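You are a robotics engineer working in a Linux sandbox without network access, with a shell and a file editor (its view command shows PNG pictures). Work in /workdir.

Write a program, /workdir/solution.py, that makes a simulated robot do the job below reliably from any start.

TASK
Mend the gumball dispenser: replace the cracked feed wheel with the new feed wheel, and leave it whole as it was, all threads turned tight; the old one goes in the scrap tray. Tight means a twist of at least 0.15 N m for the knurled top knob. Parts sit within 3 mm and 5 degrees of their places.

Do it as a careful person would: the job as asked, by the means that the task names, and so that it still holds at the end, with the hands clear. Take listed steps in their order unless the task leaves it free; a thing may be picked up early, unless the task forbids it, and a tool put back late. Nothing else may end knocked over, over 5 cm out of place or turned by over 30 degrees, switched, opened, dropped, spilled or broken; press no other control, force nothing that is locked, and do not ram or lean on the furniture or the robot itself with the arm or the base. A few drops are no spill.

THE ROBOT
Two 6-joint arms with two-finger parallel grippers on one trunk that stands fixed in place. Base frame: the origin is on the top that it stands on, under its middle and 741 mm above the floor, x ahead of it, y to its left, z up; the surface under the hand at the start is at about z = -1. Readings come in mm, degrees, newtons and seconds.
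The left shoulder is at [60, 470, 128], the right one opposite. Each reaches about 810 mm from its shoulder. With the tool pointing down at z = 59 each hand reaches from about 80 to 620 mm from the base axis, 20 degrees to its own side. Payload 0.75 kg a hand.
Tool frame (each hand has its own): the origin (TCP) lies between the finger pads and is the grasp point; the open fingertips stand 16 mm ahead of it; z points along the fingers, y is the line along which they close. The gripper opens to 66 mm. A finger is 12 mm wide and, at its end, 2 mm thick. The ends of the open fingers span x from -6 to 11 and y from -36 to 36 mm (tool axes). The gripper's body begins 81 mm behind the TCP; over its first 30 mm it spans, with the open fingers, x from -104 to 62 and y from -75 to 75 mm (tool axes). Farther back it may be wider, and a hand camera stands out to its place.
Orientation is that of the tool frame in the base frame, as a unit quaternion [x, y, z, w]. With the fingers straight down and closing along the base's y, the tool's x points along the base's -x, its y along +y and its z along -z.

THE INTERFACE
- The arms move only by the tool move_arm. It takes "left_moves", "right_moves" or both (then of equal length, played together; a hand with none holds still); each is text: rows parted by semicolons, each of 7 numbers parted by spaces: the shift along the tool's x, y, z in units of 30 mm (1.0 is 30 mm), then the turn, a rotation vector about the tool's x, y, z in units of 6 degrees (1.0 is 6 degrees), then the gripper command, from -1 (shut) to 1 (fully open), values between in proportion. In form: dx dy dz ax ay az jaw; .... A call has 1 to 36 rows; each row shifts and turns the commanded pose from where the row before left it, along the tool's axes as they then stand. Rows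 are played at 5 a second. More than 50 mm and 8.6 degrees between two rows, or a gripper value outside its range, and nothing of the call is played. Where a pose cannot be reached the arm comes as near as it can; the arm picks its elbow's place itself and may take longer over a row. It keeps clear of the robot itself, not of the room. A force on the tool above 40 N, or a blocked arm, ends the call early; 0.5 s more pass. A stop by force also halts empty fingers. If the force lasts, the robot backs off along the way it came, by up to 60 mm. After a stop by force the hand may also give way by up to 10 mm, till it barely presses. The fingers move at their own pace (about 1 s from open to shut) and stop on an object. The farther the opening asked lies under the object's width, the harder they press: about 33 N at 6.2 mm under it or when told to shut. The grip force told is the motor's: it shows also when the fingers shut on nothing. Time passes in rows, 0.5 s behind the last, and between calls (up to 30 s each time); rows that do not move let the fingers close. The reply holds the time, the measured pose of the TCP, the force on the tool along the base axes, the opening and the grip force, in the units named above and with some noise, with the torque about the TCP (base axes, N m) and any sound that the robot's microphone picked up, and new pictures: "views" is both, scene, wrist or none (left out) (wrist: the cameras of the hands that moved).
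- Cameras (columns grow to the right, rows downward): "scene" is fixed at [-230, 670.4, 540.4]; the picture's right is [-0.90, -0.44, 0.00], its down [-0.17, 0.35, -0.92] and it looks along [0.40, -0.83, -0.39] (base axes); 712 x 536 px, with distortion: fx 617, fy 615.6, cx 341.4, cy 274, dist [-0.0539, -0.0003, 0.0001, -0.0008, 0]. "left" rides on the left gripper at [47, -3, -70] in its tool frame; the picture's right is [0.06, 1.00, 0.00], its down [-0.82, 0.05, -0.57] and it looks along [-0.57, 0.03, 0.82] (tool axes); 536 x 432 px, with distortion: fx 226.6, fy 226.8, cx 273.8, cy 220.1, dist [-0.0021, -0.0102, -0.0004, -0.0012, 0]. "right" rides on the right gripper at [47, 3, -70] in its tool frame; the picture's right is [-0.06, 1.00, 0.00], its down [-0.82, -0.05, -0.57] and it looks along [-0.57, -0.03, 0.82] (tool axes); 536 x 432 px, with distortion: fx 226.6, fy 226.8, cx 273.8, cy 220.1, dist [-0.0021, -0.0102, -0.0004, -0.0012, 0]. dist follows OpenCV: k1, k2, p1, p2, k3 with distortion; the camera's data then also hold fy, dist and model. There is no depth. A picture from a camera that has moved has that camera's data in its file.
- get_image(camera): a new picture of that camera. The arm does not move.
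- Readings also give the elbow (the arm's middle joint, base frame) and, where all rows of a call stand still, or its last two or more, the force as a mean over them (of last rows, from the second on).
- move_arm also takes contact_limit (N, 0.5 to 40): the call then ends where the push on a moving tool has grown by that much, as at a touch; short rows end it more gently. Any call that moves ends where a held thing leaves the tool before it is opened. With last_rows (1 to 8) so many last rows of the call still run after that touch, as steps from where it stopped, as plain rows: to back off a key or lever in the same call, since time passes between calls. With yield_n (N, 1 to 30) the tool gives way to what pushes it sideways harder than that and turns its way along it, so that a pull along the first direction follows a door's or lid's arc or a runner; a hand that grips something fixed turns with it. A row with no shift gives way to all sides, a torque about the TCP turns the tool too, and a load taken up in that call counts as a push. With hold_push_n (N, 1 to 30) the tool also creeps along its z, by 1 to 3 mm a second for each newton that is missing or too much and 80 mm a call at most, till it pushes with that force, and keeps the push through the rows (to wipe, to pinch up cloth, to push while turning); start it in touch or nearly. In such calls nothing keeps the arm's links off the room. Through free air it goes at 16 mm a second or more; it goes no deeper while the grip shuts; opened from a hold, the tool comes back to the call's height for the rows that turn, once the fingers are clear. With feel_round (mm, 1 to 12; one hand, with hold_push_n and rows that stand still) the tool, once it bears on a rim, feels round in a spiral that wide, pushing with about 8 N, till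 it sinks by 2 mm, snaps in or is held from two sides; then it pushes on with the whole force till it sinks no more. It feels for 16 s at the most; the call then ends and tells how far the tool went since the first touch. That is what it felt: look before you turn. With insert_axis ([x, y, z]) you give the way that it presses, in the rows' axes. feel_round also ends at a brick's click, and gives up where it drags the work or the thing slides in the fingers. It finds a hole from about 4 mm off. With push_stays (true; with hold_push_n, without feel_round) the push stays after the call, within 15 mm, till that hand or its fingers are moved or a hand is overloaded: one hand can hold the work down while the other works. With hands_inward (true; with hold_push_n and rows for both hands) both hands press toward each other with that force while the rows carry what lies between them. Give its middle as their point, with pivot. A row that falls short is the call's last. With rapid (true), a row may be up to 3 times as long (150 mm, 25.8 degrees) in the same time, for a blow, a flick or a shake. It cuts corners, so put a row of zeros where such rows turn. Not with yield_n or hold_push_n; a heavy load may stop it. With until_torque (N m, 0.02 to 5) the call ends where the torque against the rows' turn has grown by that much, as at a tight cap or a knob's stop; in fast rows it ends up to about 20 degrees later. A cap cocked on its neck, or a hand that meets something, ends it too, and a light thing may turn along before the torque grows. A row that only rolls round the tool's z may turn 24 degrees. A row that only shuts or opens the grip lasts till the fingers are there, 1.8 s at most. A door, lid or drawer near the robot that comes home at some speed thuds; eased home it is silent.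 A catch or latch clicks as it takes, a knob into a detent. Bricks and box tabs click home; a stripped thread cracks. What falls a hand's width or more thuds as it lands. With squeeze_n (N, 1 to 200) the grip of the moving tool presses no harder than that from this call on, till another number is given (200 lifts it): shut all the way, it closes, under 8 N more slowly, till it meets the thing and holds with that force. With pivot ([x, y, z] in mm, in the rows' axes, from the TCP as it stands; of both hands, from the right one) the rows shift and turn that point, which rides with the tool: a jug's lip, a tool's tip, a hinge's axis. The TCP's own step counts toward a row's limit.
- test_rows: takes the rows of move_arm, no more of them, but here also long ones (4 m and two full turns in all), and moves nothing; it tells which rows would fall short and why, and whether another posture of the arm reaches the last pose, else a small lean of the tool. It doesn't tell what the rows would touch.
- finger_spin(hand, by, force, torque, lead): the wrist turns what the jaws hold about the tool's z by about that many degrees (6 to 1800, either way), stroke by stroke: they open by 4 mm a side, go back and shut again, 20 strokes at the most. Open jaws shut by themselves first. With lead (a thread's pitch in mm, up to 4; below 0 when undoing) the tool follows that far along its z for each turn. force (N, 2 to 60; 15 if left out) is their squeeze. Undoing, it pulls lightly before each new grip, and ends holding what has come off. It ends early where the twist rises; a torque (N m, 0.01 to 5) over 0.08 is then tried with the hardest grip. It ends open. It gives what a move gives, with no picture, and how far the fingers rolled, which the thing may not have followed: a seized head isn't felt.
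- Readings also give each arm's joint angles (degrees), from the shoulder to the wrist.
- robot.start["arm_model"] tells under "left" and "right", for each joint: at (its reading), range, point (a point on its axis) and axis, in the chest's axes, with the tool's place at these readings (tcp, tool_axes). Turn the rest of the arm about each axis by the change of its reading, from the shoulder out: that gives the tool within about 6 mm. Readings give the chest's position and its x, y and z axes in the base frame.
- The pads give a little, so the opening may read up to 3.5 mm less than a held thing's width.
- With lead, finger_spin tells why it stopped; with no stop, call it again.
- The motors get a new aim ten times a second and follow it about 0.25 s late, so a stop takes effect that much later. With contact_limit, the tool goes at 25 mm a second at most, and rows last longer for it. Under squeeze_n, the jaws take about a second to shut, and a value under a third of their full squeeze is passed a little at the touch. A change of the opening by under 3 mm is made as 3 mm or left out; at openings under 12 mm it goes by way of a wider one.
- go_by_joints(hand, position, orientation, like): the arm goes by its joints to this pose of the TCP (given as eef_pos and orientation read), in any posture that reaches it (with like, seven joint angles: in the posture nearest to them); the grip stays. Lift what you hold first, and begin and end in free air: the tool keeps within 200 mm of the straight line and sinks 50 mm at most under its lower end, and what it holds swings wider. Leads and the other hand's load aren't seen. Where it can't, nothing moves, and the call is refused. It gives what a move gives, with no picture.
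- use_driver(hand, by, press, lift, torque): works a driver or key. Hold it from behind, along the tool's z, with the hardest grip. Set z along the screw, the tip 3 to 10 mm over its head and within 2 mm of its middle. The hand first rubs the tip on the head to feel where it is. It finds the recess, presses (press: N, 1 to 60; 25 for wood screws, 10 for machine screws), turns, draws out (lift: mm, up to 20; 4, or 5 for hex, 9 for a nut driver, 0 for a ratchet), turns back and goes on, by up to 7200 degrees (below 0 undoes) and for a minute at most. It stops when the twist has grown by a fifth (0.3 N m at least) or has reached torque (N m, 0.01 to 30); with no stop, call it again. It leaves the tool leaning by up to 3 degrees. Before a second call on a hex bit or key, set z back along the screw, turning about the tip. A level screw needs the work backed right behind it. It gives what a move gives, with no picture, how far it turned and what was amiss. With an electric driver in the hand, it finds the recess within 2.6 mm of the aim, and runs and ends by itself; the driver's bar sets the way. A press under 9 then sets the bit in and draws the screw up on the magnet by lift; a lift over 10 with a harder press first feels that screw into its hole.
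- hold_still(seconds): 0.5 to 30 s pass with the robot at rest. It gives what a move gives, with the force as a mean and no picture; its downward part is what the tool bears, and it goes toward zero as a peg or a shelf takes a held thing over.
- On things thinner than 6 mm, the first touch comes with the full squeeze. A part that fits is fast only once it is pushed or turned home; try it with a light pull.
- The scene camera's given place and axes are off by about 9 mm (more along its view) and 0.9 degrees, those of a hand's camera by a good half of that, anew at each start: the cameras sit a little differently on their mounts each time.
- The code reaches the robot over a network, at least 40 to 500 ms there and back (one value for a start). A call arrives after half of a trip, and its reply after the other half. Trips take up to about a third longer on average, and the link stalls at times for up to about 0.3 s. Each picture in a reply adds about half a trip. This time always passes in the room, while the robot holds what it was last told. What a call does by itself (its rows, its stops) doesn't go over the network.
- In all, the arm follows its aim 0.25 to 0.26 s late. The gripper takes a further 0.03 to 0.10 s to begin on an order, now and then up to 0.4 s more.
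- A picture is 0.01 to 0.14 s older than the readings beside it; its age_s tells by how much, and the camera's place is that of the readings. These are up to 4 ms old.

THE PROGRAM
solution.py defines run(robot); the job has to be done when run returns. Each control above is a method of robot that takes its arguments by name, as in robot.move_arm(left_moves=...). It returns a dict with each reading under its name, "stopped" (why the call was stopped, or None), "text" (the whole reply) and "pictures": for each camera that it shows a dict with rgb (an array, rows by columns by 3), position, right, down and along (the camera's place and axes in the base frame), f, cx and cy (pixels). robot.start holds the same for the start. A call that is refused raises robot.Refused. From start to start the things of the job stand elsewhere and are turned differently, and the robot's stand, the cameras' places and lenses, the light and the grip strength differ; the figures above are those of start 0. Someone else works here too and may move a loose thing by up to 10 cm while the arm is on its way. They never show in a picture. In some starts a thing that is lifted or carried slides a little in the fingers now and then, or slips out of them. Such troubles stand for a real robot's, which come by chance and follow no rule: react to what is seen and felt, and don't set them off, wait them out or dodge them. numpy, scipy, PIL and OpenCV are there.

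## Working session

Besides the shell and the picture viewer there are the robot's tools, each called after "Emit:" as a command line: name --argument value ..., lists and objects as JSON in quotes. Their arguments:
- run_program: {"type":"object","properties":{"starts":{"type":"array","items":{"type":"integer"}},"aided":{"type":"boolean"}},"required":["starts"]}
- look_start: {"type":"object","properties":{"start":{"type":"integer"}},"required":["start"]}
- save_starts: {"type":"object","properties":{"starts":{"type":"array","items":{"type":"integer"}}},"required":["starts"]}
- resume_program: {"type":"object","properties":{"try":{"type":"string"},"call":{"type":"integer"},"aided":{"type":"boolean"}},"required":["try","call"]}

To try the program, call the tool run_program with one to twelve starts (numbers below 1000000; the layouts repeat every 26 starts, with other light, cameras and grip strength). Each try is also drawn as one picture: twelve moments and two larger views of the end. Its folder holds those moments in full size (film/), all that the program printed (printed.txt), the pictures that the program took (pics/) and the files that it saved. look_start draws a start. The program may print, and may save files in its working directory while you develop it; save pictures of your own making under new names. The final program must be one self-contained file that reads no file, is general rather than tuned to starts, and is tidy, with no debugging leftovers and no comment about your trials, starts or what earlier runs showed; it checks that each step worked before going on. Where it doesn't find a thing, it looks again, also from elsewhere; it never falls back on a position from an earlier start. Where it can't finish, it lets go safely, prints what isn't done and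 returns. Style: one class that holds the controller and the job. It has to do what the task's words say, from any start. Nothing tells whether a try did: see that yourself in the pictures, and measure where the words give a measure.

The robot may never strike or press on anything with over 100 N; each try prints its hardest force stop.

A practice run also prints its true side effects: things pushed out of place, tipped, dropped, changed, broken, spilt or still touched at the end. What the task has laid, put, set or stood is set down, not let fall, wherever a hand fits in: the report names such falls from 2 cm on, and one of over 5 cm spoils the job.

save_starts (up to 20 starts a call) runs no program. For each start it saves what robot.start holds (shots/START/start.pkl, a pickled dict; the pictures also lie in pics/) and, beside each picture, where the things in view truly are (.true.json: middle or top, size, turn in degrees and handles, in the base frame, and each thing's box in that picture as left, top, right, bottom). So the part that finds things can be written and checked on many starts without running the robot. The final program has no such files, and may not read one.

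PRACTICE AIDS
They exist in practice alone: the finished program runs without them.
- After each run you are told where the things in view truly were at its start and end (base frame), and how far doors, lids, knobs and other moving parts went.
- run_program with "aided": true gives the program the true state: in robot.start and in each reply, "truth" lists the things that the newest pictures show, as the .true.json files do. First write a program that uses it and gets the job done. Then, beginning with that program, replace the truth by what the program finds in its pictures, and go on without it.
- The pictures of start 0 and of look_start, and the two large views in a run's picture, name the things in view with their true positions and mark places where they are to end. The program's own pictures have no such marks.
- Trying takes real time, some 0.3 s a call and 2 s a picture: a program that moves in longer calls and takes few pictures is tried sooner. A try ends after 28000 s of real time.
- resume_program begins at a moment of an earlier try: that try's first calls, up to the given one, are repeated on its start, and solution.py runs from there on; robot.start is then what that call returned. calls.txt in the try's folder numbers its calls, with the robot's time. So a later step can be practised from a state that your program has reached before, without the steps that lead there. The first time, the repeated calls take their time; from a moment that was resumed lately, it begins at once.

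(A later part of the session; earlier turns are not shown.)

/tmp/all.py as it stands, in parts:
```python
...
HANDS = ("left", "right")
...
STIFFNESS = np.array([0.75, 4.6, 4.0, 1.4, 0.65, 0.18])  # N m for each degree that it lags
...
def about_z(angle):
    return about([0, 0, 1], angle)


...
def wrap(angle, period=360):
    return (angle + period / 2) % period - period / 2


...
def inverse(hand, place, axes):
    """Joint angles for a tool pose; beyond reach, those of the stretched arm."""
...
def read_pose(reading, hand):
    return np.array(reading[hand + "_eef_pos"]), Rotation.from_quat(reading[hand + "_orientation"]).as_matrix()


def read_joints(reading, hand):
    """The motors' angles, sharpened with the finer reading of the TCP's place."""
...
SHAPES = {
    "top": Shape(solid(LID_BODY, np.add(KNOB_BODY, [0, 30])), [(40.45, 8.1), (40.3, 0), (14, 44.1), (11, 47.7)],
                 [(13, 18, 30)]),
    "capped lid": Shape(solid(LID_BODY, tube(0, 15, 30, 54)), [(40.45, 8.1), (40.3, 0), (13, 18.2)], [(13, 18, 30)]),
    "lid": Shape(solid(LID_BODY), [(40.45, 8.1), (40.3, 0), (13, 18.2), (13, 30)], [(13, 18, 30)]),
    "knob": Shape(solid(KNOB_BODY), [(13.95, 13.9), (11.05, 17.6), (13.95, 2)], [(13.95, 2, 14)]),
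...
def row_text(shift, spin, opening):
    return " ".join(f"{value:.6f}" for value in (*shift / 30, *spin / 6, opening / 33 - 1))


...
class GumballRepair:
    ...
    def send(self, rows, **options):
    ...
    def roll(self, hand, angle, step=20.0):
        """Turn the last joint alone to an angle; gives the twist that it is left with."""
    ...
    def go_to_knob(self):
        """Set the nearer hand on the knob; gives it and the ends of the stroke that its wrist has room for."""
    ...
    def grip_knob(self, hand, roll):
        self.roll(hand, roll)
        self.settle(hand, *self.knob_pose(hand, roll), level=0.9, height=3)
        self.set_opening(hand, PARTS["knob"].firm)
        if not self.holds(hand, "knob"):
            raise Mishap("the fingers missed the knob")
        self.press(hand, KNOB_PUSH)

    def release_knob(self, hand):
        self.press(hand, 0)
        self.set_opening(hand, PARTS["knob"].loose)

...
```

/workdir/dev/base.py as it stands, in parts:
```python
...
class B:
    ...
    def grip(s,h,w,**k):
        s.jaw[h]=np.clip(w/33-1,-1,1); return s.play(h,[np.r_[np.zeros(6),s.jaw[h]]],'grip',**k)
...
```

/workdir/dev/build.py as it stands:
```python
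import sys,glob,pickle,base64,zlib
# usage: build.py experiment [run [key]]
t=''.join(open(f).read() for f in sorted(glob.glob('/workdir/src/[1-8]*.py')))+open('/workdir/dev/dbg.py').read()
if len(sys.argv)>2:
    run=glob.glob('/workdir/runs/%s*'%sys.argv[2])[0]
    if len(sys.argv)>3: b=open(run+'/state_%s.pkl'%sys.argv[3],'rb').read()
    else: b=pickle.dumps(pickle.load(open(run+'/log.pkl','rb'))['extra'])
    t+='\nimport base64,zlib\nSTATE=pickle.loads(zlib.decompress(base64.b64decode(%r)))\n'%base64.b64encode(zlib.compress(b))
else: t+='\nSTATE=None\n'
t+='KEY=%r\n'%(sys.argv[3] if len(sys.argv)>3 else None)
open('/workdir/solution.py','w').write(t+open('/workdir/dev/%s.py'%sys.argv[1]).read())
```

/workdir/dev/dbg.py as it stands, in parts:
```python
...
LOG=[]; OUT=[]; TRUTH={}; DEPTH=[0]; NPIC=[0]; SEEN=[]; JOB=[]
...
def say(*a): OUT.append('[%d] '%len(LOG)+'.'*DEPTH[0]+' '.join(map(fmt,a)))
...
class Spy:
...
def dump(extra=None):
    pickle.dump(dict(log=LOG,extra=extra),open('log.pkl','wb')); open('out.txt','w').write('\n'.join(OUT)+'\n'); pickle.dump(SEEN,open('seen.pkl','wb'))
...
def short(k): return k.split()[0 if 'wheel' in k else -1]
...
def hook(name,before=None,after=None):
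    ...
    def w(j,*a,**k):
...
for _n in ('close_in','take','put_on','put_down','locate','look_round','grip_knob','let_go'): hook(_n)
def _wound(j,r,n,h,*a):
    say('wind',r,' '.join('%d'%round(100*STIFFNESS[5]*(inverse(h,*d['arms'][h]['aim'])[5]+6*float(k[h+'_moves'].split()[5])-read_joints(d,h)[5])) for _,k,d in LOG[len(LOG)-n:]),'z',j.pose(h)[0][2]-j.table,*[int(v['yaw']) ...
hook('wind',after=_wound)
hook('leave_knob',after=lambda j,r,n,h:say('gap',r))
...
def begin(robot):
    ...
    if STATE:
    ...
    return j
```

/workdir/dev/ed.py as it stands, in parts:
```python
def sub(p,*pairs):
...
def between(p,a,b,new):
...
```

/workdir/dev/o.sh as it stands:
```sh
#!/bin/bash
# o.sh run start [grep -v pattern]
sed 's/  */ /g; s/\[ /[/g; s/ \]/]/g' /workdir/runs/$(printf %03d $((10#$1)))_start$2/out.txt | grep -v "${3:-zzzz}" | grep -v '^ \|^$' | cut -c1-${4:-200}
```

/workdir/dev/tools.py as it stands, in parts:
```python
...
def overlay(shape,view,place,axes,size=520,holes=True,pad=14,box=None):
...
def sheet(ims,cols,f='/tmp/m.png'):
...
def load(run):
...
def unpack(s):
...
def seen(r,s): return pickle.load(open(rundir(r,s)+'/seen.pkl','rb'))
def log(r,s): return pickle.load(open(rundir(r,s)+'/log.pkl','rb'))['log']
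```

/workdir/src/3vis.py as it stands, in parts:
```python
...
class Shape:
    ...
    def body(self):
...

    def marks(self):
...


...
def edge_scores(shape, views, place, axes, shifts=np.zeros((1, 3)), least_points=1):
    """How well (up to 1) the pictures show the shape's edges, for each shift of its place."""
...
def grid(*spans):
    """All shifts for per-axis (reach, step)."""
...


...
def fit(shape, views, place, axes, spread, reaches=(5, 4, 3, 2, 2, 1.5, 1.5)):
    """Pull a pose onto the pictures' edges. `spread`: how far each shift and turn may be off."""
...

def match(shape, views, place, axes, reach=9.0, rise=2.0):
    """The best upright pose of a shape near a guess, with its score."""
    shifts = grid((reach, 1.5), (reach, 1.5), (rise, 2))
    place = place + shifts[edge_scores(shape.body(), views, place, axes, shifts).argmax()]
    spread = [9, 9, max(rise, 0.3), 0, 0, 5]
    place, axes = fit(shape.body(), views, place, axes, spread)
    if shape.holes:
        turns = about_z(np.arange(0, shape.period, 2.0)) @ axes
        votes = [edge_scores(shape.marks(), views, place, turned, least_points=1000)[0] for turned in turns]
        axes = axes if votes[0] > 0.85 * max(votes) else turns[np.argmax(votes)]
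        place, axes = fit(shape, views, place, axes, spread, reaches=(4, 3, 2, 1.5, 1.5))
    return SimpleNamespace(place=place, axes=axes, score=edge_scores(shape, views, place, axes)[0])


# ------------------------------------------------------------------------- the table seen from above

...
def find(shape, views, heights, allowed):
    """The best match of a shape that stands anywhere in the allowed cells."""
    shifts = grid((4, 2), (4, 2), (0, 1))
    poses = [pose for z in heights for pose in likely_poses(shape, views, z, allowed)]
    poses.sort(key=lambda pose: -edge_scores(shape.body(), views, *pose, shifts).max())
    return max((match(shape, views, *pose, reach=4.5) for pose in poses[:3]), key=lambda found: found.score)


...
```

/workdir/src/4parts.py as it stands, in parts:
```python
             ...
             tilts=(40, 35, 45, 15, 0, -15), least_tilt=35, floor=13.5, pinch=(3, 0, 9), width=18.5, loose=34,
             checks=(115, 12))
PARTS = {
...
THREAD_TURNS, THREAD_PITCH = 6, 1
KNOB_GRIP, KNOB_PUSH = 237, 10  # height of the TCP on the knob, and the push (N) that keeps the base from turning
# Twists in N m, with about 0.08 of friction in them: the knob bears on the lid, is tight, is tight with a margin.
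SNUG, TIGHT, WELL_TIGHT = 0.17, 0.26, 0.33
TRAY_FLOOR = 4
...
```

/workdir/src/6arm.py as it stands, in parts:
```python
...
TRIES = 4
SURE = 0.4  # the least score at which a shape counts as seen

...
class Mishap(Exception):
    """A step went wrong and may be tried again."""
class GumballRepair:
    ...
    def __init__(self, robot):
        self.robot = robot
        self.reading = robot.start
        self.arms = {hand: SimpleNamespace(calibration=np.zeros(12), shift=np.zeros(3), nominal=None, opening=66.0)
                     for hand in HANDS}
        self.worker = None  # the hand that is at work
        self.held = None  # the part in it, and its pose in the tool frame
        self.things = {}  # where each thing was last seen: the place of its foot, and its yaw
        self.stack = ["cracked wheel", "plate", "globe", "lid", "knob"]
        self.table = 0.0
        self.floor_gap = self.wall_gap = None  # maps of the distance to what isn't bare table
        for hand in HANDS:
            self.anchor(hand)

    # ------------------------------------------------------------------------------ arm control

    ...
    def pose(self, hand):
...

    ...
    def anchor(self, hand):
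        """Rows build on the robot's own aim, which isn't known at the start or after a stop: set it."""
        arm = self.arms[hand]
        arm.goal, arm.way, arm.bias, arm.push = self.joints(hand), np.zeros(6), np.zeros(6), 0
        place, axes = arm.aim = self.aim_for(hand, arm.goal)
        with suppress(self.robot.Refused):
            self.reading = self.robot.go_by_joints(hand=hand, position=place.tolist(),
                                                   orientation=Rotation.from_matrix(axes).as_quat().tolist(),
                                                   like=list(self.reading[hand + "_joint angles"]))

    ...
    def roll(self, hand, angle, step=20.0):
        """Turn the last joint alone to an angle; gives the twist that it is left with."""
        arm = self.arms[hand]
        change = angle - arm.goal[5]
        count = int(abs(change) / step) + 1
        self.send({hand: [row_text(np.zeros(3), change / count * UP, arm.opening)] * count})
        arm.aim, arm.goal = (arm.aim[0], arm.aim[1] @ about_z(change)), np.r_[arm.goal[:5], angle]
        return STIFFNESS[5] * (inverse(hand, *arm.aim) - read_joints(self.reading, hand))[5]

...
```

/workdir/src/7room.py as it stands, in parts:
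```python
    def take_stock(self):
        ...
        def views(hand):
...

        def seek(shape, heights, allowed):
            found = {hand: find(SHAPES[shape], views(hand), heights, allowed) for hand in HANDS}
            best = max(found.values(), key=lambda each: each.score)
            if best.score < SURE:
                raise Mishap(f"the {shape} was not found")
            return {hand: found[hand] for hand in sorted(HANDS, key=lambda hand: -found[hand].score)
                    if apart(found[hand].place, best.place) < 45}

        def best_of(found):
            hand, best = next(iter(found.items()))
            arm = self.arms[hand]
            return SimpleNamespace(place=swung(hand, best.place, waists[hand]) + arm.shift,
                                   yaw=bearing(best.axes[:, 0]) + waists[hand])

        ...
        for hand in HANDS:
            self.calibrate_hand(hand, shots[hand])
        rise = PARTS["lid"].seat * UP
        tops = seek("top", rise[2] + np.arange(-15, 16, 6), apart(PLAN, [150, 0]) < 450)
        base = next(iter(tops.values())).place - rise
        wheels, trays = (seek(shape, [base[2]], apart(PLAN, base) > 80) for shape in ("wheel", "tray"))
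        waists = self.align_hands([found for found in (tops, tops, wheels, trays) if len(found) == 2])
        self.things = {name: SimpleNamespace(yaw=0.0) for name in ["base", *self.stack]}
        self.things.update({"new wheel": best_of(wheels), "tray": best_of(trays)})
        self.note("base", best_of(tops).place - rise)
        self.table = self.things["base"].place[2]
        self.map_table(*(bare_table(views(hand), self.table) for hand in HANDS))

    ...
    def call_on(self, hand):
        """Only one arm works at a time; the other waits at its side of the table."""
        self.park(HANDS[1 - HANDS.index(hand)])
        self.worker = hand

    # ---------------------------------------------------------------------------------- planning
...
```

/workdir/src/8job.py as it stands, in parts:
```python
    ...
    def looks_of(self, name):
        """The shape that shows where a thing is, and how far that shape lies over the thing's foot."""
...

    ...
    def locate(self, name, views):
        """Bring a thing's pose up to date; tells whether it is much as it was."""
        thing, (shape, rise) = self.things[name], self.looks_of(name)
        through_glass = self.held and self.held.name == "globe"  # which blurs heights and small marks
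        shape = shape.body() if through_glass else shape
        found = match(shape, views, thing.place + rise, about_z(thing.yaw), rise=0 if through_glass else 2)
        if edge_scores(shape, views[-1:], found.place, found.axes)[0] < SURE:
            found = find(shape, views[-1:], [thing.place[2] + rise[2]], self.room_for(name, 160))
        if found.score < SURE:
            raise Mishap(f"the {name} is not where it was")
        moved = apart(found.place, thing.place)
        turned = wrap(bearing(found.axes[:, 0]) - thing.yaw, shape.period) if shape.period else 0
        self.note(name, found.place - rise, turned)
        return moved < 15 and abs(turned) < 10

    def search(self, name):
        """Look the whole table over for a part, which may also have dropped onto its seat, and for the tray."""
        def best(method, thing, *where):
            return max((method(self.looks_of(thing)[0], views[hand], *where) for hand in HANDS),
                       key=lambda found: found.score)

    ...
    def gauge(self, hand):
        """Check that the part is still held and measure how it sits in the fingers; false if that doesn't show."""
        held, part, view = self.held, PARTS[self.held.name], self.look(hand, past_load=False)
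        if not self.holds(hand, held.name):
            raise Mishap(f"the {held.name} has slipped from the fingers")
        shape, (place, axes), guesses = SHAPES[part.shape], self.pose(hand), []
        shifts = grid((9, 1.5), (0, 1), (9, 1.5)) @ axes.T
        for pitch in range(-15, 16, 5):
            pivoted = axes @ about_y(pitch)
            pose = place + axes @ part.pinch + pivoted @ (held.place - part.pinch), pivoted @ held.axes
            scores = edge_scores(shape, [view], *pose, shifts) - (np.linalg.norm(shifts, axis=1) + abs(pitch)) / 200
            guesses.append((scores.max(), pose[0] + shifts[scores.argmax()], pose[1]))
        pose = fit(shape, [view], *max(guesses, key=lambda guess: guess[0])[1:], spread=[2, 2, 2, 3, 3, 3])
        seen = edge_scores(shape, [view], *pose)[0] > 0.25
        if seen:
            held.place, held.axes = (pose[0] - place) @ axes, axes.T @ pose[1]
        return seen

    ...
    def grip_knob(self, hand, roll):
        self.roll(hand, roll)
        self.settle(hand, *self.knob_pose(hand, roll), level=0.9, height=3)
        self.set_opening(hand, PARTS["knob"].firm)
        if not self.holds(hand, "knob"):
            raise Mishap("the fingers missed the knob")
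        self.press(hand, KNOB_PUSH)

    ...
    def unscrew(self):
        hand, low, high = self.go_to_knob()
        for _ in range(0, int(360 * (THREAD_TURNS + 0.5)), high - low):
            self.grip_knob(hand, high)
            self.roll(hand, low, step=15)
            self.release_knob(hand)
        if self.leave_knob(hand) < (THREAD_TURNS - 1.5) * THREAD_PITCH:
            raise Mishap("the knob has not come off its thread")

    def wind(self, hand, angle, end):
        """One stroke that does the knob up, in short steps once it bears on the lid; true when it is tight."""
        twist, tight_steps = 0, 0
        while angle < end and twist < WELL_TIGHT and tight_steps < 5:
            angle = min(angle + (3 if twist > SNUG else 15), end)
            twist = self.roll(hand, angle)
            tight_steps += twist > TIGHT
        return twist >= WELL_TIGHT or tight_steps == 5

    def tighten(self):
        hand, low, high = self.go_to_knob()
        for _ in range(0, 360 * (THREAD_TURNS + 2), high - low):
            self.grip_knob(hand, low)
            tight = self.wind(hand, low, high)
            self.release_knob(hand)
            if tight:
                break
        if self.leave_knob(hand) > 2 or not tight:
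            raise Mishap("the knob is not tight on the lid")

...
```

View /workdir/runs/020_start0/film.png

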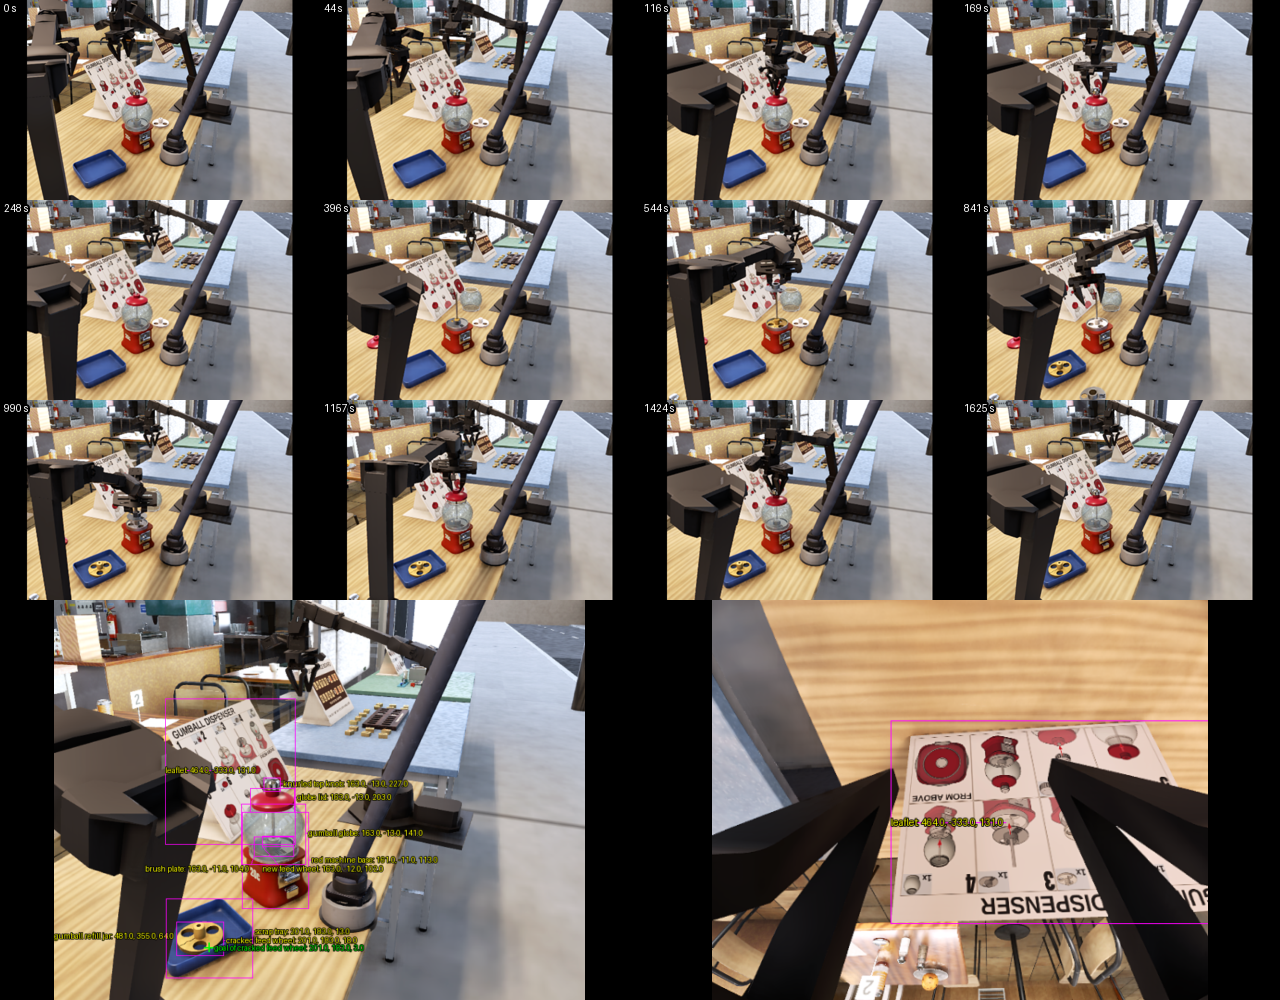

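```bash
cd /workdir && cat > dev/e17.py <<'EOF'
def run(robot):
    j=begin(robot)
    def yaws(): return [int(v['yaw']) for k,v in TRUTH.items() if short(k) in('base','new','plate','lid')]
    try:
        h,low,high=j.go_to_knob()
        global KNOB_PUSH
        for push,step,n in ((0,300,16),(0,15,6),(10,300,16),(10,15,6),(5,15,6)):
            KNOB_PUSH=push; seq=[yaws()]
            for i in range(n):
                a,b=(low,high) if i%4<2 else (high,low)
                j.grip_knob(h,a)
                for x in np.linspace(a,b,int(round((high-low)/step))+1)[1:]:
                    j.roll(h,x,step=15.1)
                    if yaws()!=seq[-1]: seq.append(yaws())
                j.release_knob(h)
            say('variant',push,step,seq)
        for k in range(4):
            r=j.robot.hold_still(seconds=2); say('hold',r[h+'_torque'],r['time'])
        for k in range(4):
            j.send({h:[row_text(np.zeros(3),np.zeros(3),42)]*8}); r=j.reading; say('rows',r[h+'_torque'],r['time'])
    except Exception: say(traceback.format_exc()[-900:].replace('\n ','\n>'))
    finally: dump()
EOF
python3 dev/build.py e17 020_start0 tighten; sed -n '659,663p' runs/020_start0/calls.txt | cut -c1-100
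```

```text
659 1229.2 s move_arm
660 1231.4 s move_arm
661 1232.2 s move_arm
662 1240.1 s move_arm
663 1242.7 s move_arm
```

Emit:
resume_program --try "020_start0" --call 661 --aided true

```text
start 0: the program ran to its end; ended at 2047 s after 712 calls; force stops 0; side effects: none; picture: runs/021_start0/film.png
truly, at the start (base frame, mm): red machine base middle [160.0, -12.0, 113.0], turned -114.0 degrees; new feed wheel middle [148.0, -211.0, 14.0], turned 23.0 degrees; brush plate middle [162.0, -13.0, 104.0], turned -114.0 degrees; gumball globe middle [162.0, -13.0, 141.0], turned -114.0 degrees; globe lid middle [162.0, -13.0, 204.0], turned -114.0 degrees; knurled top knob middle [162.0, -13.0, 227.0], turned -114.0 degrees; cracked feed wheel middle [162.0, -13.0, 102.0], turned -114.0 degrees; scrap tray top [202.0, 183.0, 3.0], turned -27.0 degrees; scrap tray middle [202.0, 183.0, 13.0], turned -117.0 degrees; gumball refill jar middle [481.0, 355.0, 64.0], turned -85.0 degrees; leaflet middle [464.0, -333.0, 131.0], turned -85.0 degrees
truly, at the end (base frame, mm): red machine base middle [161.0, -11.0, 113.0], turned -124.0 degrees; new feed wheel middle [163.0, -12.0, 102.0], turned 119.0 degrees; brush plate middle [164.0, -12.0, 104.0], turned -112.0 degrees; gumball globe middle [162.0, -13.0, 141.0], turned -124.0 degrees; globe lid middle [164.0, -12.0, 204.0], turned -120.0 degrees; knurled top knob middle [164.0, -12.0, 229.0], turned 110.0 degrees; cracked feed wheel middle [201.0, 183.0, 18.0], turned -144.0 degrees; scrap tray top [201.0, 183.0, 3.0], turned -27.0 degrees; scrap tray middle [201.0, 183.0, 13.0], turned -117.0 degrees; gumball refill jar middle [481.0, 355.0, 64.0], turned -85.0 degrees
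```

```bash
cd /workdir && dev/o.sh 21 0 'settle\|match' 600
```

```text
[118] variant 0 300 ((-114 128 -112 -108) (-117 125 -115 -111) (-116 125 -114 -111) (-116 126 -105 -111))
[275] variant 0 15 ((-116 126 -105 -111) (-118 124 -107 -113) (-120 123 -108 -114) (-120 122 -108 -114) (-120 123 -108 -114) (-120 122 -109 -115) (-121 122 -109 -115) (-122 121 -110 -116) (-122 120 -110 -117) (-123 120 -111 -117) (-123 119 -111 -117) (-123 119 -111 -118) (-124 119 -112 -118))
[387] variant 10 300 ((-124 119 -112 -118) (-124 119 -112 -119))
[548] variant 10 15 ((-124 119 -112 -119))
[704] variant 5 15 ((-124 119 -112 -119) (-124 119 -112 -120))
[705] hold (-0.27 -0.02 -0.03) 2030.80
[706] hold (-0.28 0.01 -0.01) 2033.40
[707] hold (-0.28 0.02 -0.04) 2035.90
[708] hold (-0.25 -0.04 -0.07) 2038.50
[709] rows (-0.25 -0.02 0.02) 2040.70
[710] rows (-0.27 0.00 -0.02) 2042.80
[711] rows (-0.25 -0.03 -0.03) 2045.00
[712] rows (-0.27 -0.01 -0.03) 2047.20
```

```bash
cd /workdir && cat > dev/a15.py <<'EOF'
# jumps of plate/wheel relative to base while enclosed
import pickle,glob,sys,numpy as np
for f in sorted(glob.glob('/workdir/runs/*/log.pkl')):
    if int(f.split('/')[-2][:3])<int(sys.argv[1]): continue
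    try: L=pickle.load(open(f,'rb')); L=L['log'] if isinstance(L,dict) else L
    except Exception as e: continue
    last=None; grip={}; ev=[]; t0=0
    for i,e in enumerate(L):
        d=e[2]; T={t['name']:t for t in d.get('truth') or [] if 'centre' in t}
        dt=d['time']-t0; t0=d['time']
        if not all(n in T for n in('red machine base','brush plate','gumball globe')): continue
        b,p,g=T['red machine base'],T['brush plate'],T['gumball globe']
        if np.linalg.norm(np.subtract(g['centre'],p['centre'])-[0,0,37])>6: last=None; continue
        rel=(p['yaw']-b['yaw']+180)%360-180; ph='new' if 'new feed wheel' in T and np.linalg.norm(np.subtract(T['new feed wheel']['centre'],p['centre']))<8 else 'old'
        if i and any(24<d[h+'_width']<29 for h in('left','right')) and abs(T.get('knurled top knob',b)['centre'][2]-p['centre'][2]-126)<6: grip[ph]=grip.get(ph,0)+dt
        if last is not None and abs(rel-last)>1.5: ev.append((i,ph,int(rel-last),d.get('stack',['?']*3)[-2:][0]))
        last=rel
    if grip: print(f.split('/')[-2],{k:int(v) for k,v in grip.items()},ev)
EOF
python3 dev/a15.py 0
```

```text
Traceback (most recent call last):
  File "/workdir/dev/a15.py", line 9, in <module>
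    d=e[2]; T={t['name']:t for t in d.get('truth') or [] if 'centre' in t}
      ~^^^
KeyError: 2
```

```bash
cd /workdir && python3 dev/a15.py 6
```

```text
007_start0 {'old': 50} []
008_start0 {'old': 52} []
009_start0 {'old': 37} []
014_start0 {'old': 48} []
014_start31 {'old': 47} []
014_start37 {'old': 57} []
016_start31 {'old': 51} []
020_start0 {'old': 58, 'new': 275} [(707, 'new', -2, 'roll'), (788, 'new', 15, 'roll'), (790, 'new', -20, 'roll')]
020_start27 {'old': 62, 'new': 70} []
020_start28 {'old': 66, 'new': 192} [(897, 'new', -8, 'roll'), (901, 'new', 2, 'roll')]
021_start0 {'new': 561} [(115, 'new', 9, 'roll')]
```

```bash
cd /workdir && cat > dev/a16.py <<'EOF'
exec(open('/workdir/dev/tools.py').read())
for s in sys.argv[2:]:
    L=log(sys.argv[1],s); R=[]
    for i,(n,k,d) in enumerate(L):
        if 'roll' in d['stack'] and n=='move_arm':
            h=[x for x in HANDS if x+'_moves' in k][0]; ch=sum(6*float(r.split()[5]) for r in k[h+'_moves'].split(';'))
            T={t['name'].split()[-1]:t for t in d.get('truth') or [] if 'centre' in t}
            R.append((i,'wind' in d['stack'],ch,wrap(inverse(h,*d['arms'][h]['aim'])[5]+ch-read_joints(d,h)[5]),d[h+'_torque'][2],T['knob']['yaw']-T['base']['yaw'] if 'knob' in T else 0,d[h+'_width']))
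    R=np.array(R); W=R[R[:,1]==1]
    if not len(W): continue
    A=R[R[:,0]<W[0,0]-200]
    print(s,'unscrew: free',A[(A[:,2]>50)&(A[:,6]>35),3:5].mean(0),'grip',A[(A[:,2]<-50)&(A[:,6]<35),3:5].mean(0),'| back',R[(R[:,0]>W[0,0])&(R[:,2]<-50),3:5].mean(0),'run',W[:-10,3:5].mean(0),W[:-10,3:5].std(0))
    print('  ',' '.join('%d:%.1f/%.2f/%d'%tuple(w[2:6]) for w in W[-9:]))
EOF
python3 dev/a16.py 20 0 28
```

```text
0 unscrew: free [0.58 0.01] grip [-0.5  -0.04] | back [-0.05  0.  ] run [0.99 0.04] [0.15 0.02]
   15:1.1/0.03/230 3:0.9/0.07/227 15:1.0/0.01/213 3:0.8/0.02/210 15:1.4/0.17/197 3:1.3/0.17/196 3:1.7/0.22/194 3:1.8/0.25/192 3:1.9/0.26/190
28 unscrew: free [0.52 0.01] grip [-0.65 -0.05] | back [-0.65  0.01] run [0.72 0.03] [0.15 0.02]
   15:0.7/0.07/278 15:1.4/0.20/265 3:1.5/0.21/263 3:1.3/0.21/261 3:1.4/0.28/259 3:1.6/0.33/257 3:1.8/0.40/255 3:1.7/0.35/252 3:2.3/0.42/250
```

```bash
cd /workdir && dev/o.sh 20 28 'settle True' 130 | grep 'gauge#3[5-9]\|match#3[3-9]\|#5[5-9]\|#6[0-3]'; python3 - <<'EOF'
exec(open('/workdir/dev/tools.py').read())
ims=[]
for s,k in ((0,41),(28,39)):
    nm,V,p,R=seen(20,s)[k]; ims.append(overlay(SHAPES[nm],unpack(V[0]),p,R,420,pad=30))
nm,V,p,R=seen(20,28)[60]
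ims+=[overlay(SHAPES[nm],unpack(v),p,R,420,pad=60) for v in V]
sheet(ims,4)
EOF
```

```text
[286] ....match#33 wheel 2 d [0.2 -0. -0.] yaw -0.03 s 0.87
[298] ...match#35 base 2 d [0.3 0. -0.8] yaw 1.05 s 0.83
[300] ..gauge#36 [16.1 0.1 27.8] d [0. -0. 0.1] [0.2 0. 0.2] lean 0.06 s 0.80 w 18.70
[305] ..gauge#37 [16.1 0.1 27.8] d [0. 0. -0.] [-0. 0. -0.] lean 0.35 s 0.77 w 18.60
[318] ..gauge#38 [16.8 0.2 27.2] d [0.7 0.1 -0.6] [0.7 2.2 1.3] lean 2.03 s 0.81 w 18.60
[351] ..gauge#39 [19.6 0.1 24.4] d [2.8 -0.1 -2.8] [2. -0.9 1.9] lean 1.51 s 0.44 w 17.90
[499] ..gauge#55 [14.4 -0. 22.3] d [-0. 0. 0.] [-0.2 -0. -0.2] lean 0.36 s 0.68 w 28.30
[515] ..match#56 base with plate 1 d [1. -1.7 -0.9] yaw 0.08 s 0.69
[520] ....match#57 globe 1 d [-0.2 -0.1 -0.1] yaw -0.00 s 0.73
[522] ....match#58 globe 2 d [0.1 -0. 0.1] yaw 0.00 s 0.72
[530] ..gauge#59 [57.6 -1.7 100.5] d [-0.1 -0.3 3.] [0.4 0.1 -0.2] lean 2.09 s 0.46 w 47.80
[535] ...match#60 base with plate 2 d [0.1 -0.5 -0.1] yaw -0.00 s 0.49
[535] ...match#61 base with plate 1 d [-1. 0.6 1.3] yaw 0.00 s 0.39
[535] ...match#62 base with plate 1 d [0.7 -1.4 -3.] yaw 0.00 s 0.29
[535] ...match#63 base with plate 1 d [-1.7 7. 1.6] yaw 0.00 s 0.16
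```

View /tmp/m.png

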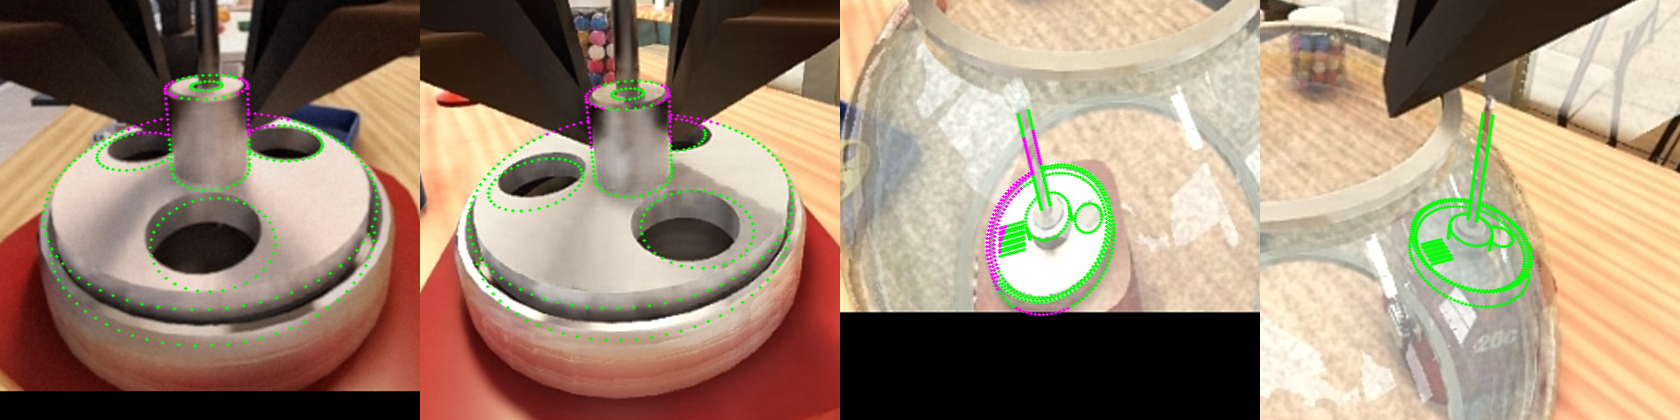

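```bash
cd /workdir && cat > /tmp/e.py <<'EOF'
exec(open('/workdir/dev/ed.py').read())
between('src/3vis.py','def match(','# -------------------------------------------------------------------------','''def refine(shape, views, place, axes, spread):
    """Fit a shape's body, then turn it till its marks show; gives the pose with its score."""
    place, axes = fit(shape.body(), views, place, axes, spread)
    if shape.holes:
        turns = axes @ about_z(np.arange(0, shape.period, 2.0))
        votes = [edge_scores(shape.marks(), views, place, turned, least_points=1000)[0] for turned in turns]
        axes = axes if votes[0] > 0.85 * max(votes) else turns[np.argmax(votes)]
        place, axes = fit(shape, views, place, axes, spread, reaches=(4, 3, 2, 1.5, 1.5))
    return SimpleNamespace(place=place, axes=axes, score=edge_scores(shape, views, place, axes)[0])


def best_of(matches):
    return max(matches, key=lambda found: found.score)


def match(shape, views, place, axes, reach=9.0, rise=2.0):
    """The best upright pose of a shape near a guess."""
    shifts = grid((reach, 1.5), (reach, 1.5), (rise, 2))
    place = place + shifts[edge_scores(shape.body(), views, place, axes, shifts).argmax()]
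    return refine(shape, views, place, axes, [9, 9, max(rise, 0.3), 0, 0, 5])


''')
sub('src/3vis.py',('max((match(shape, views, *pose, reach=4.5) for pose in poses[:3]), key=lambda found: found.score)','best_of(match(shape, views, *pose, reach=4.5) for pose in poses[:3])'))
sub('src/7room.py',('best = max(found.values(), key=lambda each: each.score)','best = best_of(found.values())'),
('def best_of(found):','def aligned(found):'),('best_of(wheels), "tray": best_of(trays)','aligned(wheels), "tray": aligned(trays)'),('best_of(tops)','aligned(tops)'),
('''        self.worker = hand
''','''        self.anchor(hand)
        self.worker = hand
'''))
sub('src/4parts.py',('''# Twists in N m, with about 0.08 of friction in them: the knob bears on the lid, is tight, is tight with a margin.
SNUG, TIGHT, WELL_TIGHT = 0.17, 0.26, 0.33''','''# Twists in N m, with the wrist's friction in them: the knob bears on the lid, is tight, is tight with a margin.
SNUG, TIGHT, WELL_TIGHT = 0.1, 0.21, 0.26'''),('checks=(115, 12)','checks=(115, 20)'))
sub('src/6arm.py',('''        return STIFFNESS[5] * (inverse(hand, *arm.aim) - read_joints(self.reading, hand))[5]''','''        return -read_pose(self.reading, hand)[1][:, 2] @ self.reading[hand + "_torque"]'''),
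("which isn't known at the start or after a stop: set it","which drifts, and isn't known at the start or after a stop: set it"),
('''        self.table = 0.0
''','''        self.free_thread = 0  # how far the knob can be turned before it bears on the lid
        self.table = 0.0
'''))
between('src/8job.py','''        pose = fit(shape, [view], *max''','''    # ----''','''        starts = [(place + axes @ held.place, axes @ held.axes), max(guesses, key=lambda guess: guess[0])[1:]]
        found = best_of(refine(shape, [view], *start, spread=[2, 2, 2, 3, 3, 3]) for start in starts)
        if found.score > FAINT:
            held.place, held.axes = (found.place - place) @ axes, axes.T @ found.axes
        return found.score > FAINT

''')
between('src/8job.py','    def wind(','    def tighten','''    def wind(self, hand, angle, end):
        """One stroke that does the knob up, in short steps toward the thread's end; true when it is tight."""
        twists = [TIGHT]
        while angle < end:
            step = min(max(self.free_thread - 40, 3 if twists[-1] > SNUG else 10), end - angle)
            angle, self.free_thread = angle + step, self.free_thread - step
            twists.append(self.roll(hand, angle))
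            if min(twists[-2:]) > WELL_TIGHT or np.greater(twists, TIGHT).sum() >= 8:
                return True
        return False

''')
sub('src/8job.py',('''        if edge_scores(shape, views[-1:], found.place, found.axes)[0] < SURE:''','''        if found.score < SURE or edge_scores(shape, views[-1:], found.place, found.axes)[0] < FAINT:'''),
('''            return max((method(self.looks_of(thing)[0], views[hand], *where) for hand in HANDS),
                       key=lambda found: found.score)''','''            return best_of(method(self.looks_of(thing)[0], views[hand], *where) for hand in HANDS)'''),
('''            raise Mishap("the knob has not come off its thread")
''','''            raise Mishap("the knob has not come off its thread")
        self.free_thread = 360 * THREAD_TURNS
'''),('level=0.9, height=3','level=0.9, height=2'))
sub('src/6arm.py',('SURE = 0.4  # the least score at which a shape counts as seen','SURE, FAINT = 0.4, 0.25  # the least scores at which a shape counts as found, and as still where it is expected'))
between('dev/dbg.py','def _wound','hook(\'wind\'','''def _wound(j,r,n,h,*a):
    if n>1 or r: say('wind',r,j.free_thread,' '.join('%d'%round(100*d[h+'_torque'][2]) for _,k,d in LOG[len(LOG)-n:]),'z',j.pose(h)[0][2]-j.table,'F',j.reading[h+'_wrist_force'][2],*[int(v['yaw']) for k,v in TRUTH.items() if short(k) in('base','knob')])
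''')
EOF
python3 /tmp/e.py && python3 dev/build.py e12 && cat > dev/sum.py <<'EOF'
# sum.py run: one line per start from truth + troubles
import pickle,glob,sys,re,numpy as np
w=lambda a,p=360:(a+p/2)%p-p/2
for f in sorted(glob.glob('/workdir/runs/%03d_*/log.pkl'%int(sys.argv[1])),key=lambda f:int(f.split('start')[1].split('/')[0])):
    L=pickle.load(open(f,'rb'))['log']; T={}
    for _,_,d in L: T.update({t['name']:t for t in d.get('truth') or [] if 'centre' in t})
    o=open(f.replace('log.pkl','out.txt')).read(); s=f.split('start')[1].split('/')[0]+' t%d n%d'%(L[-1][2]['time'],len(L))
    if T:
        b=T['red machine base']; s+=' wheel%+d plate%+d'%(w(T['new feed wheel']['yaw']-b['yaw'],120),w(T['brush plate']['yaw']-b['yaw']))
    print(s,'gap',*re.findall(r'gap (\S+)\n',o),'|',*[x[-40:] for x in re.findall(r'wind True (.*) z',o)])
    for l in o.split('\n'):
        if re.search('XX|SEARCH|Error|refused',l): print('    ',re.sub(r' +',' ',l)[:130])
EOF
```

```text
(no output)
```

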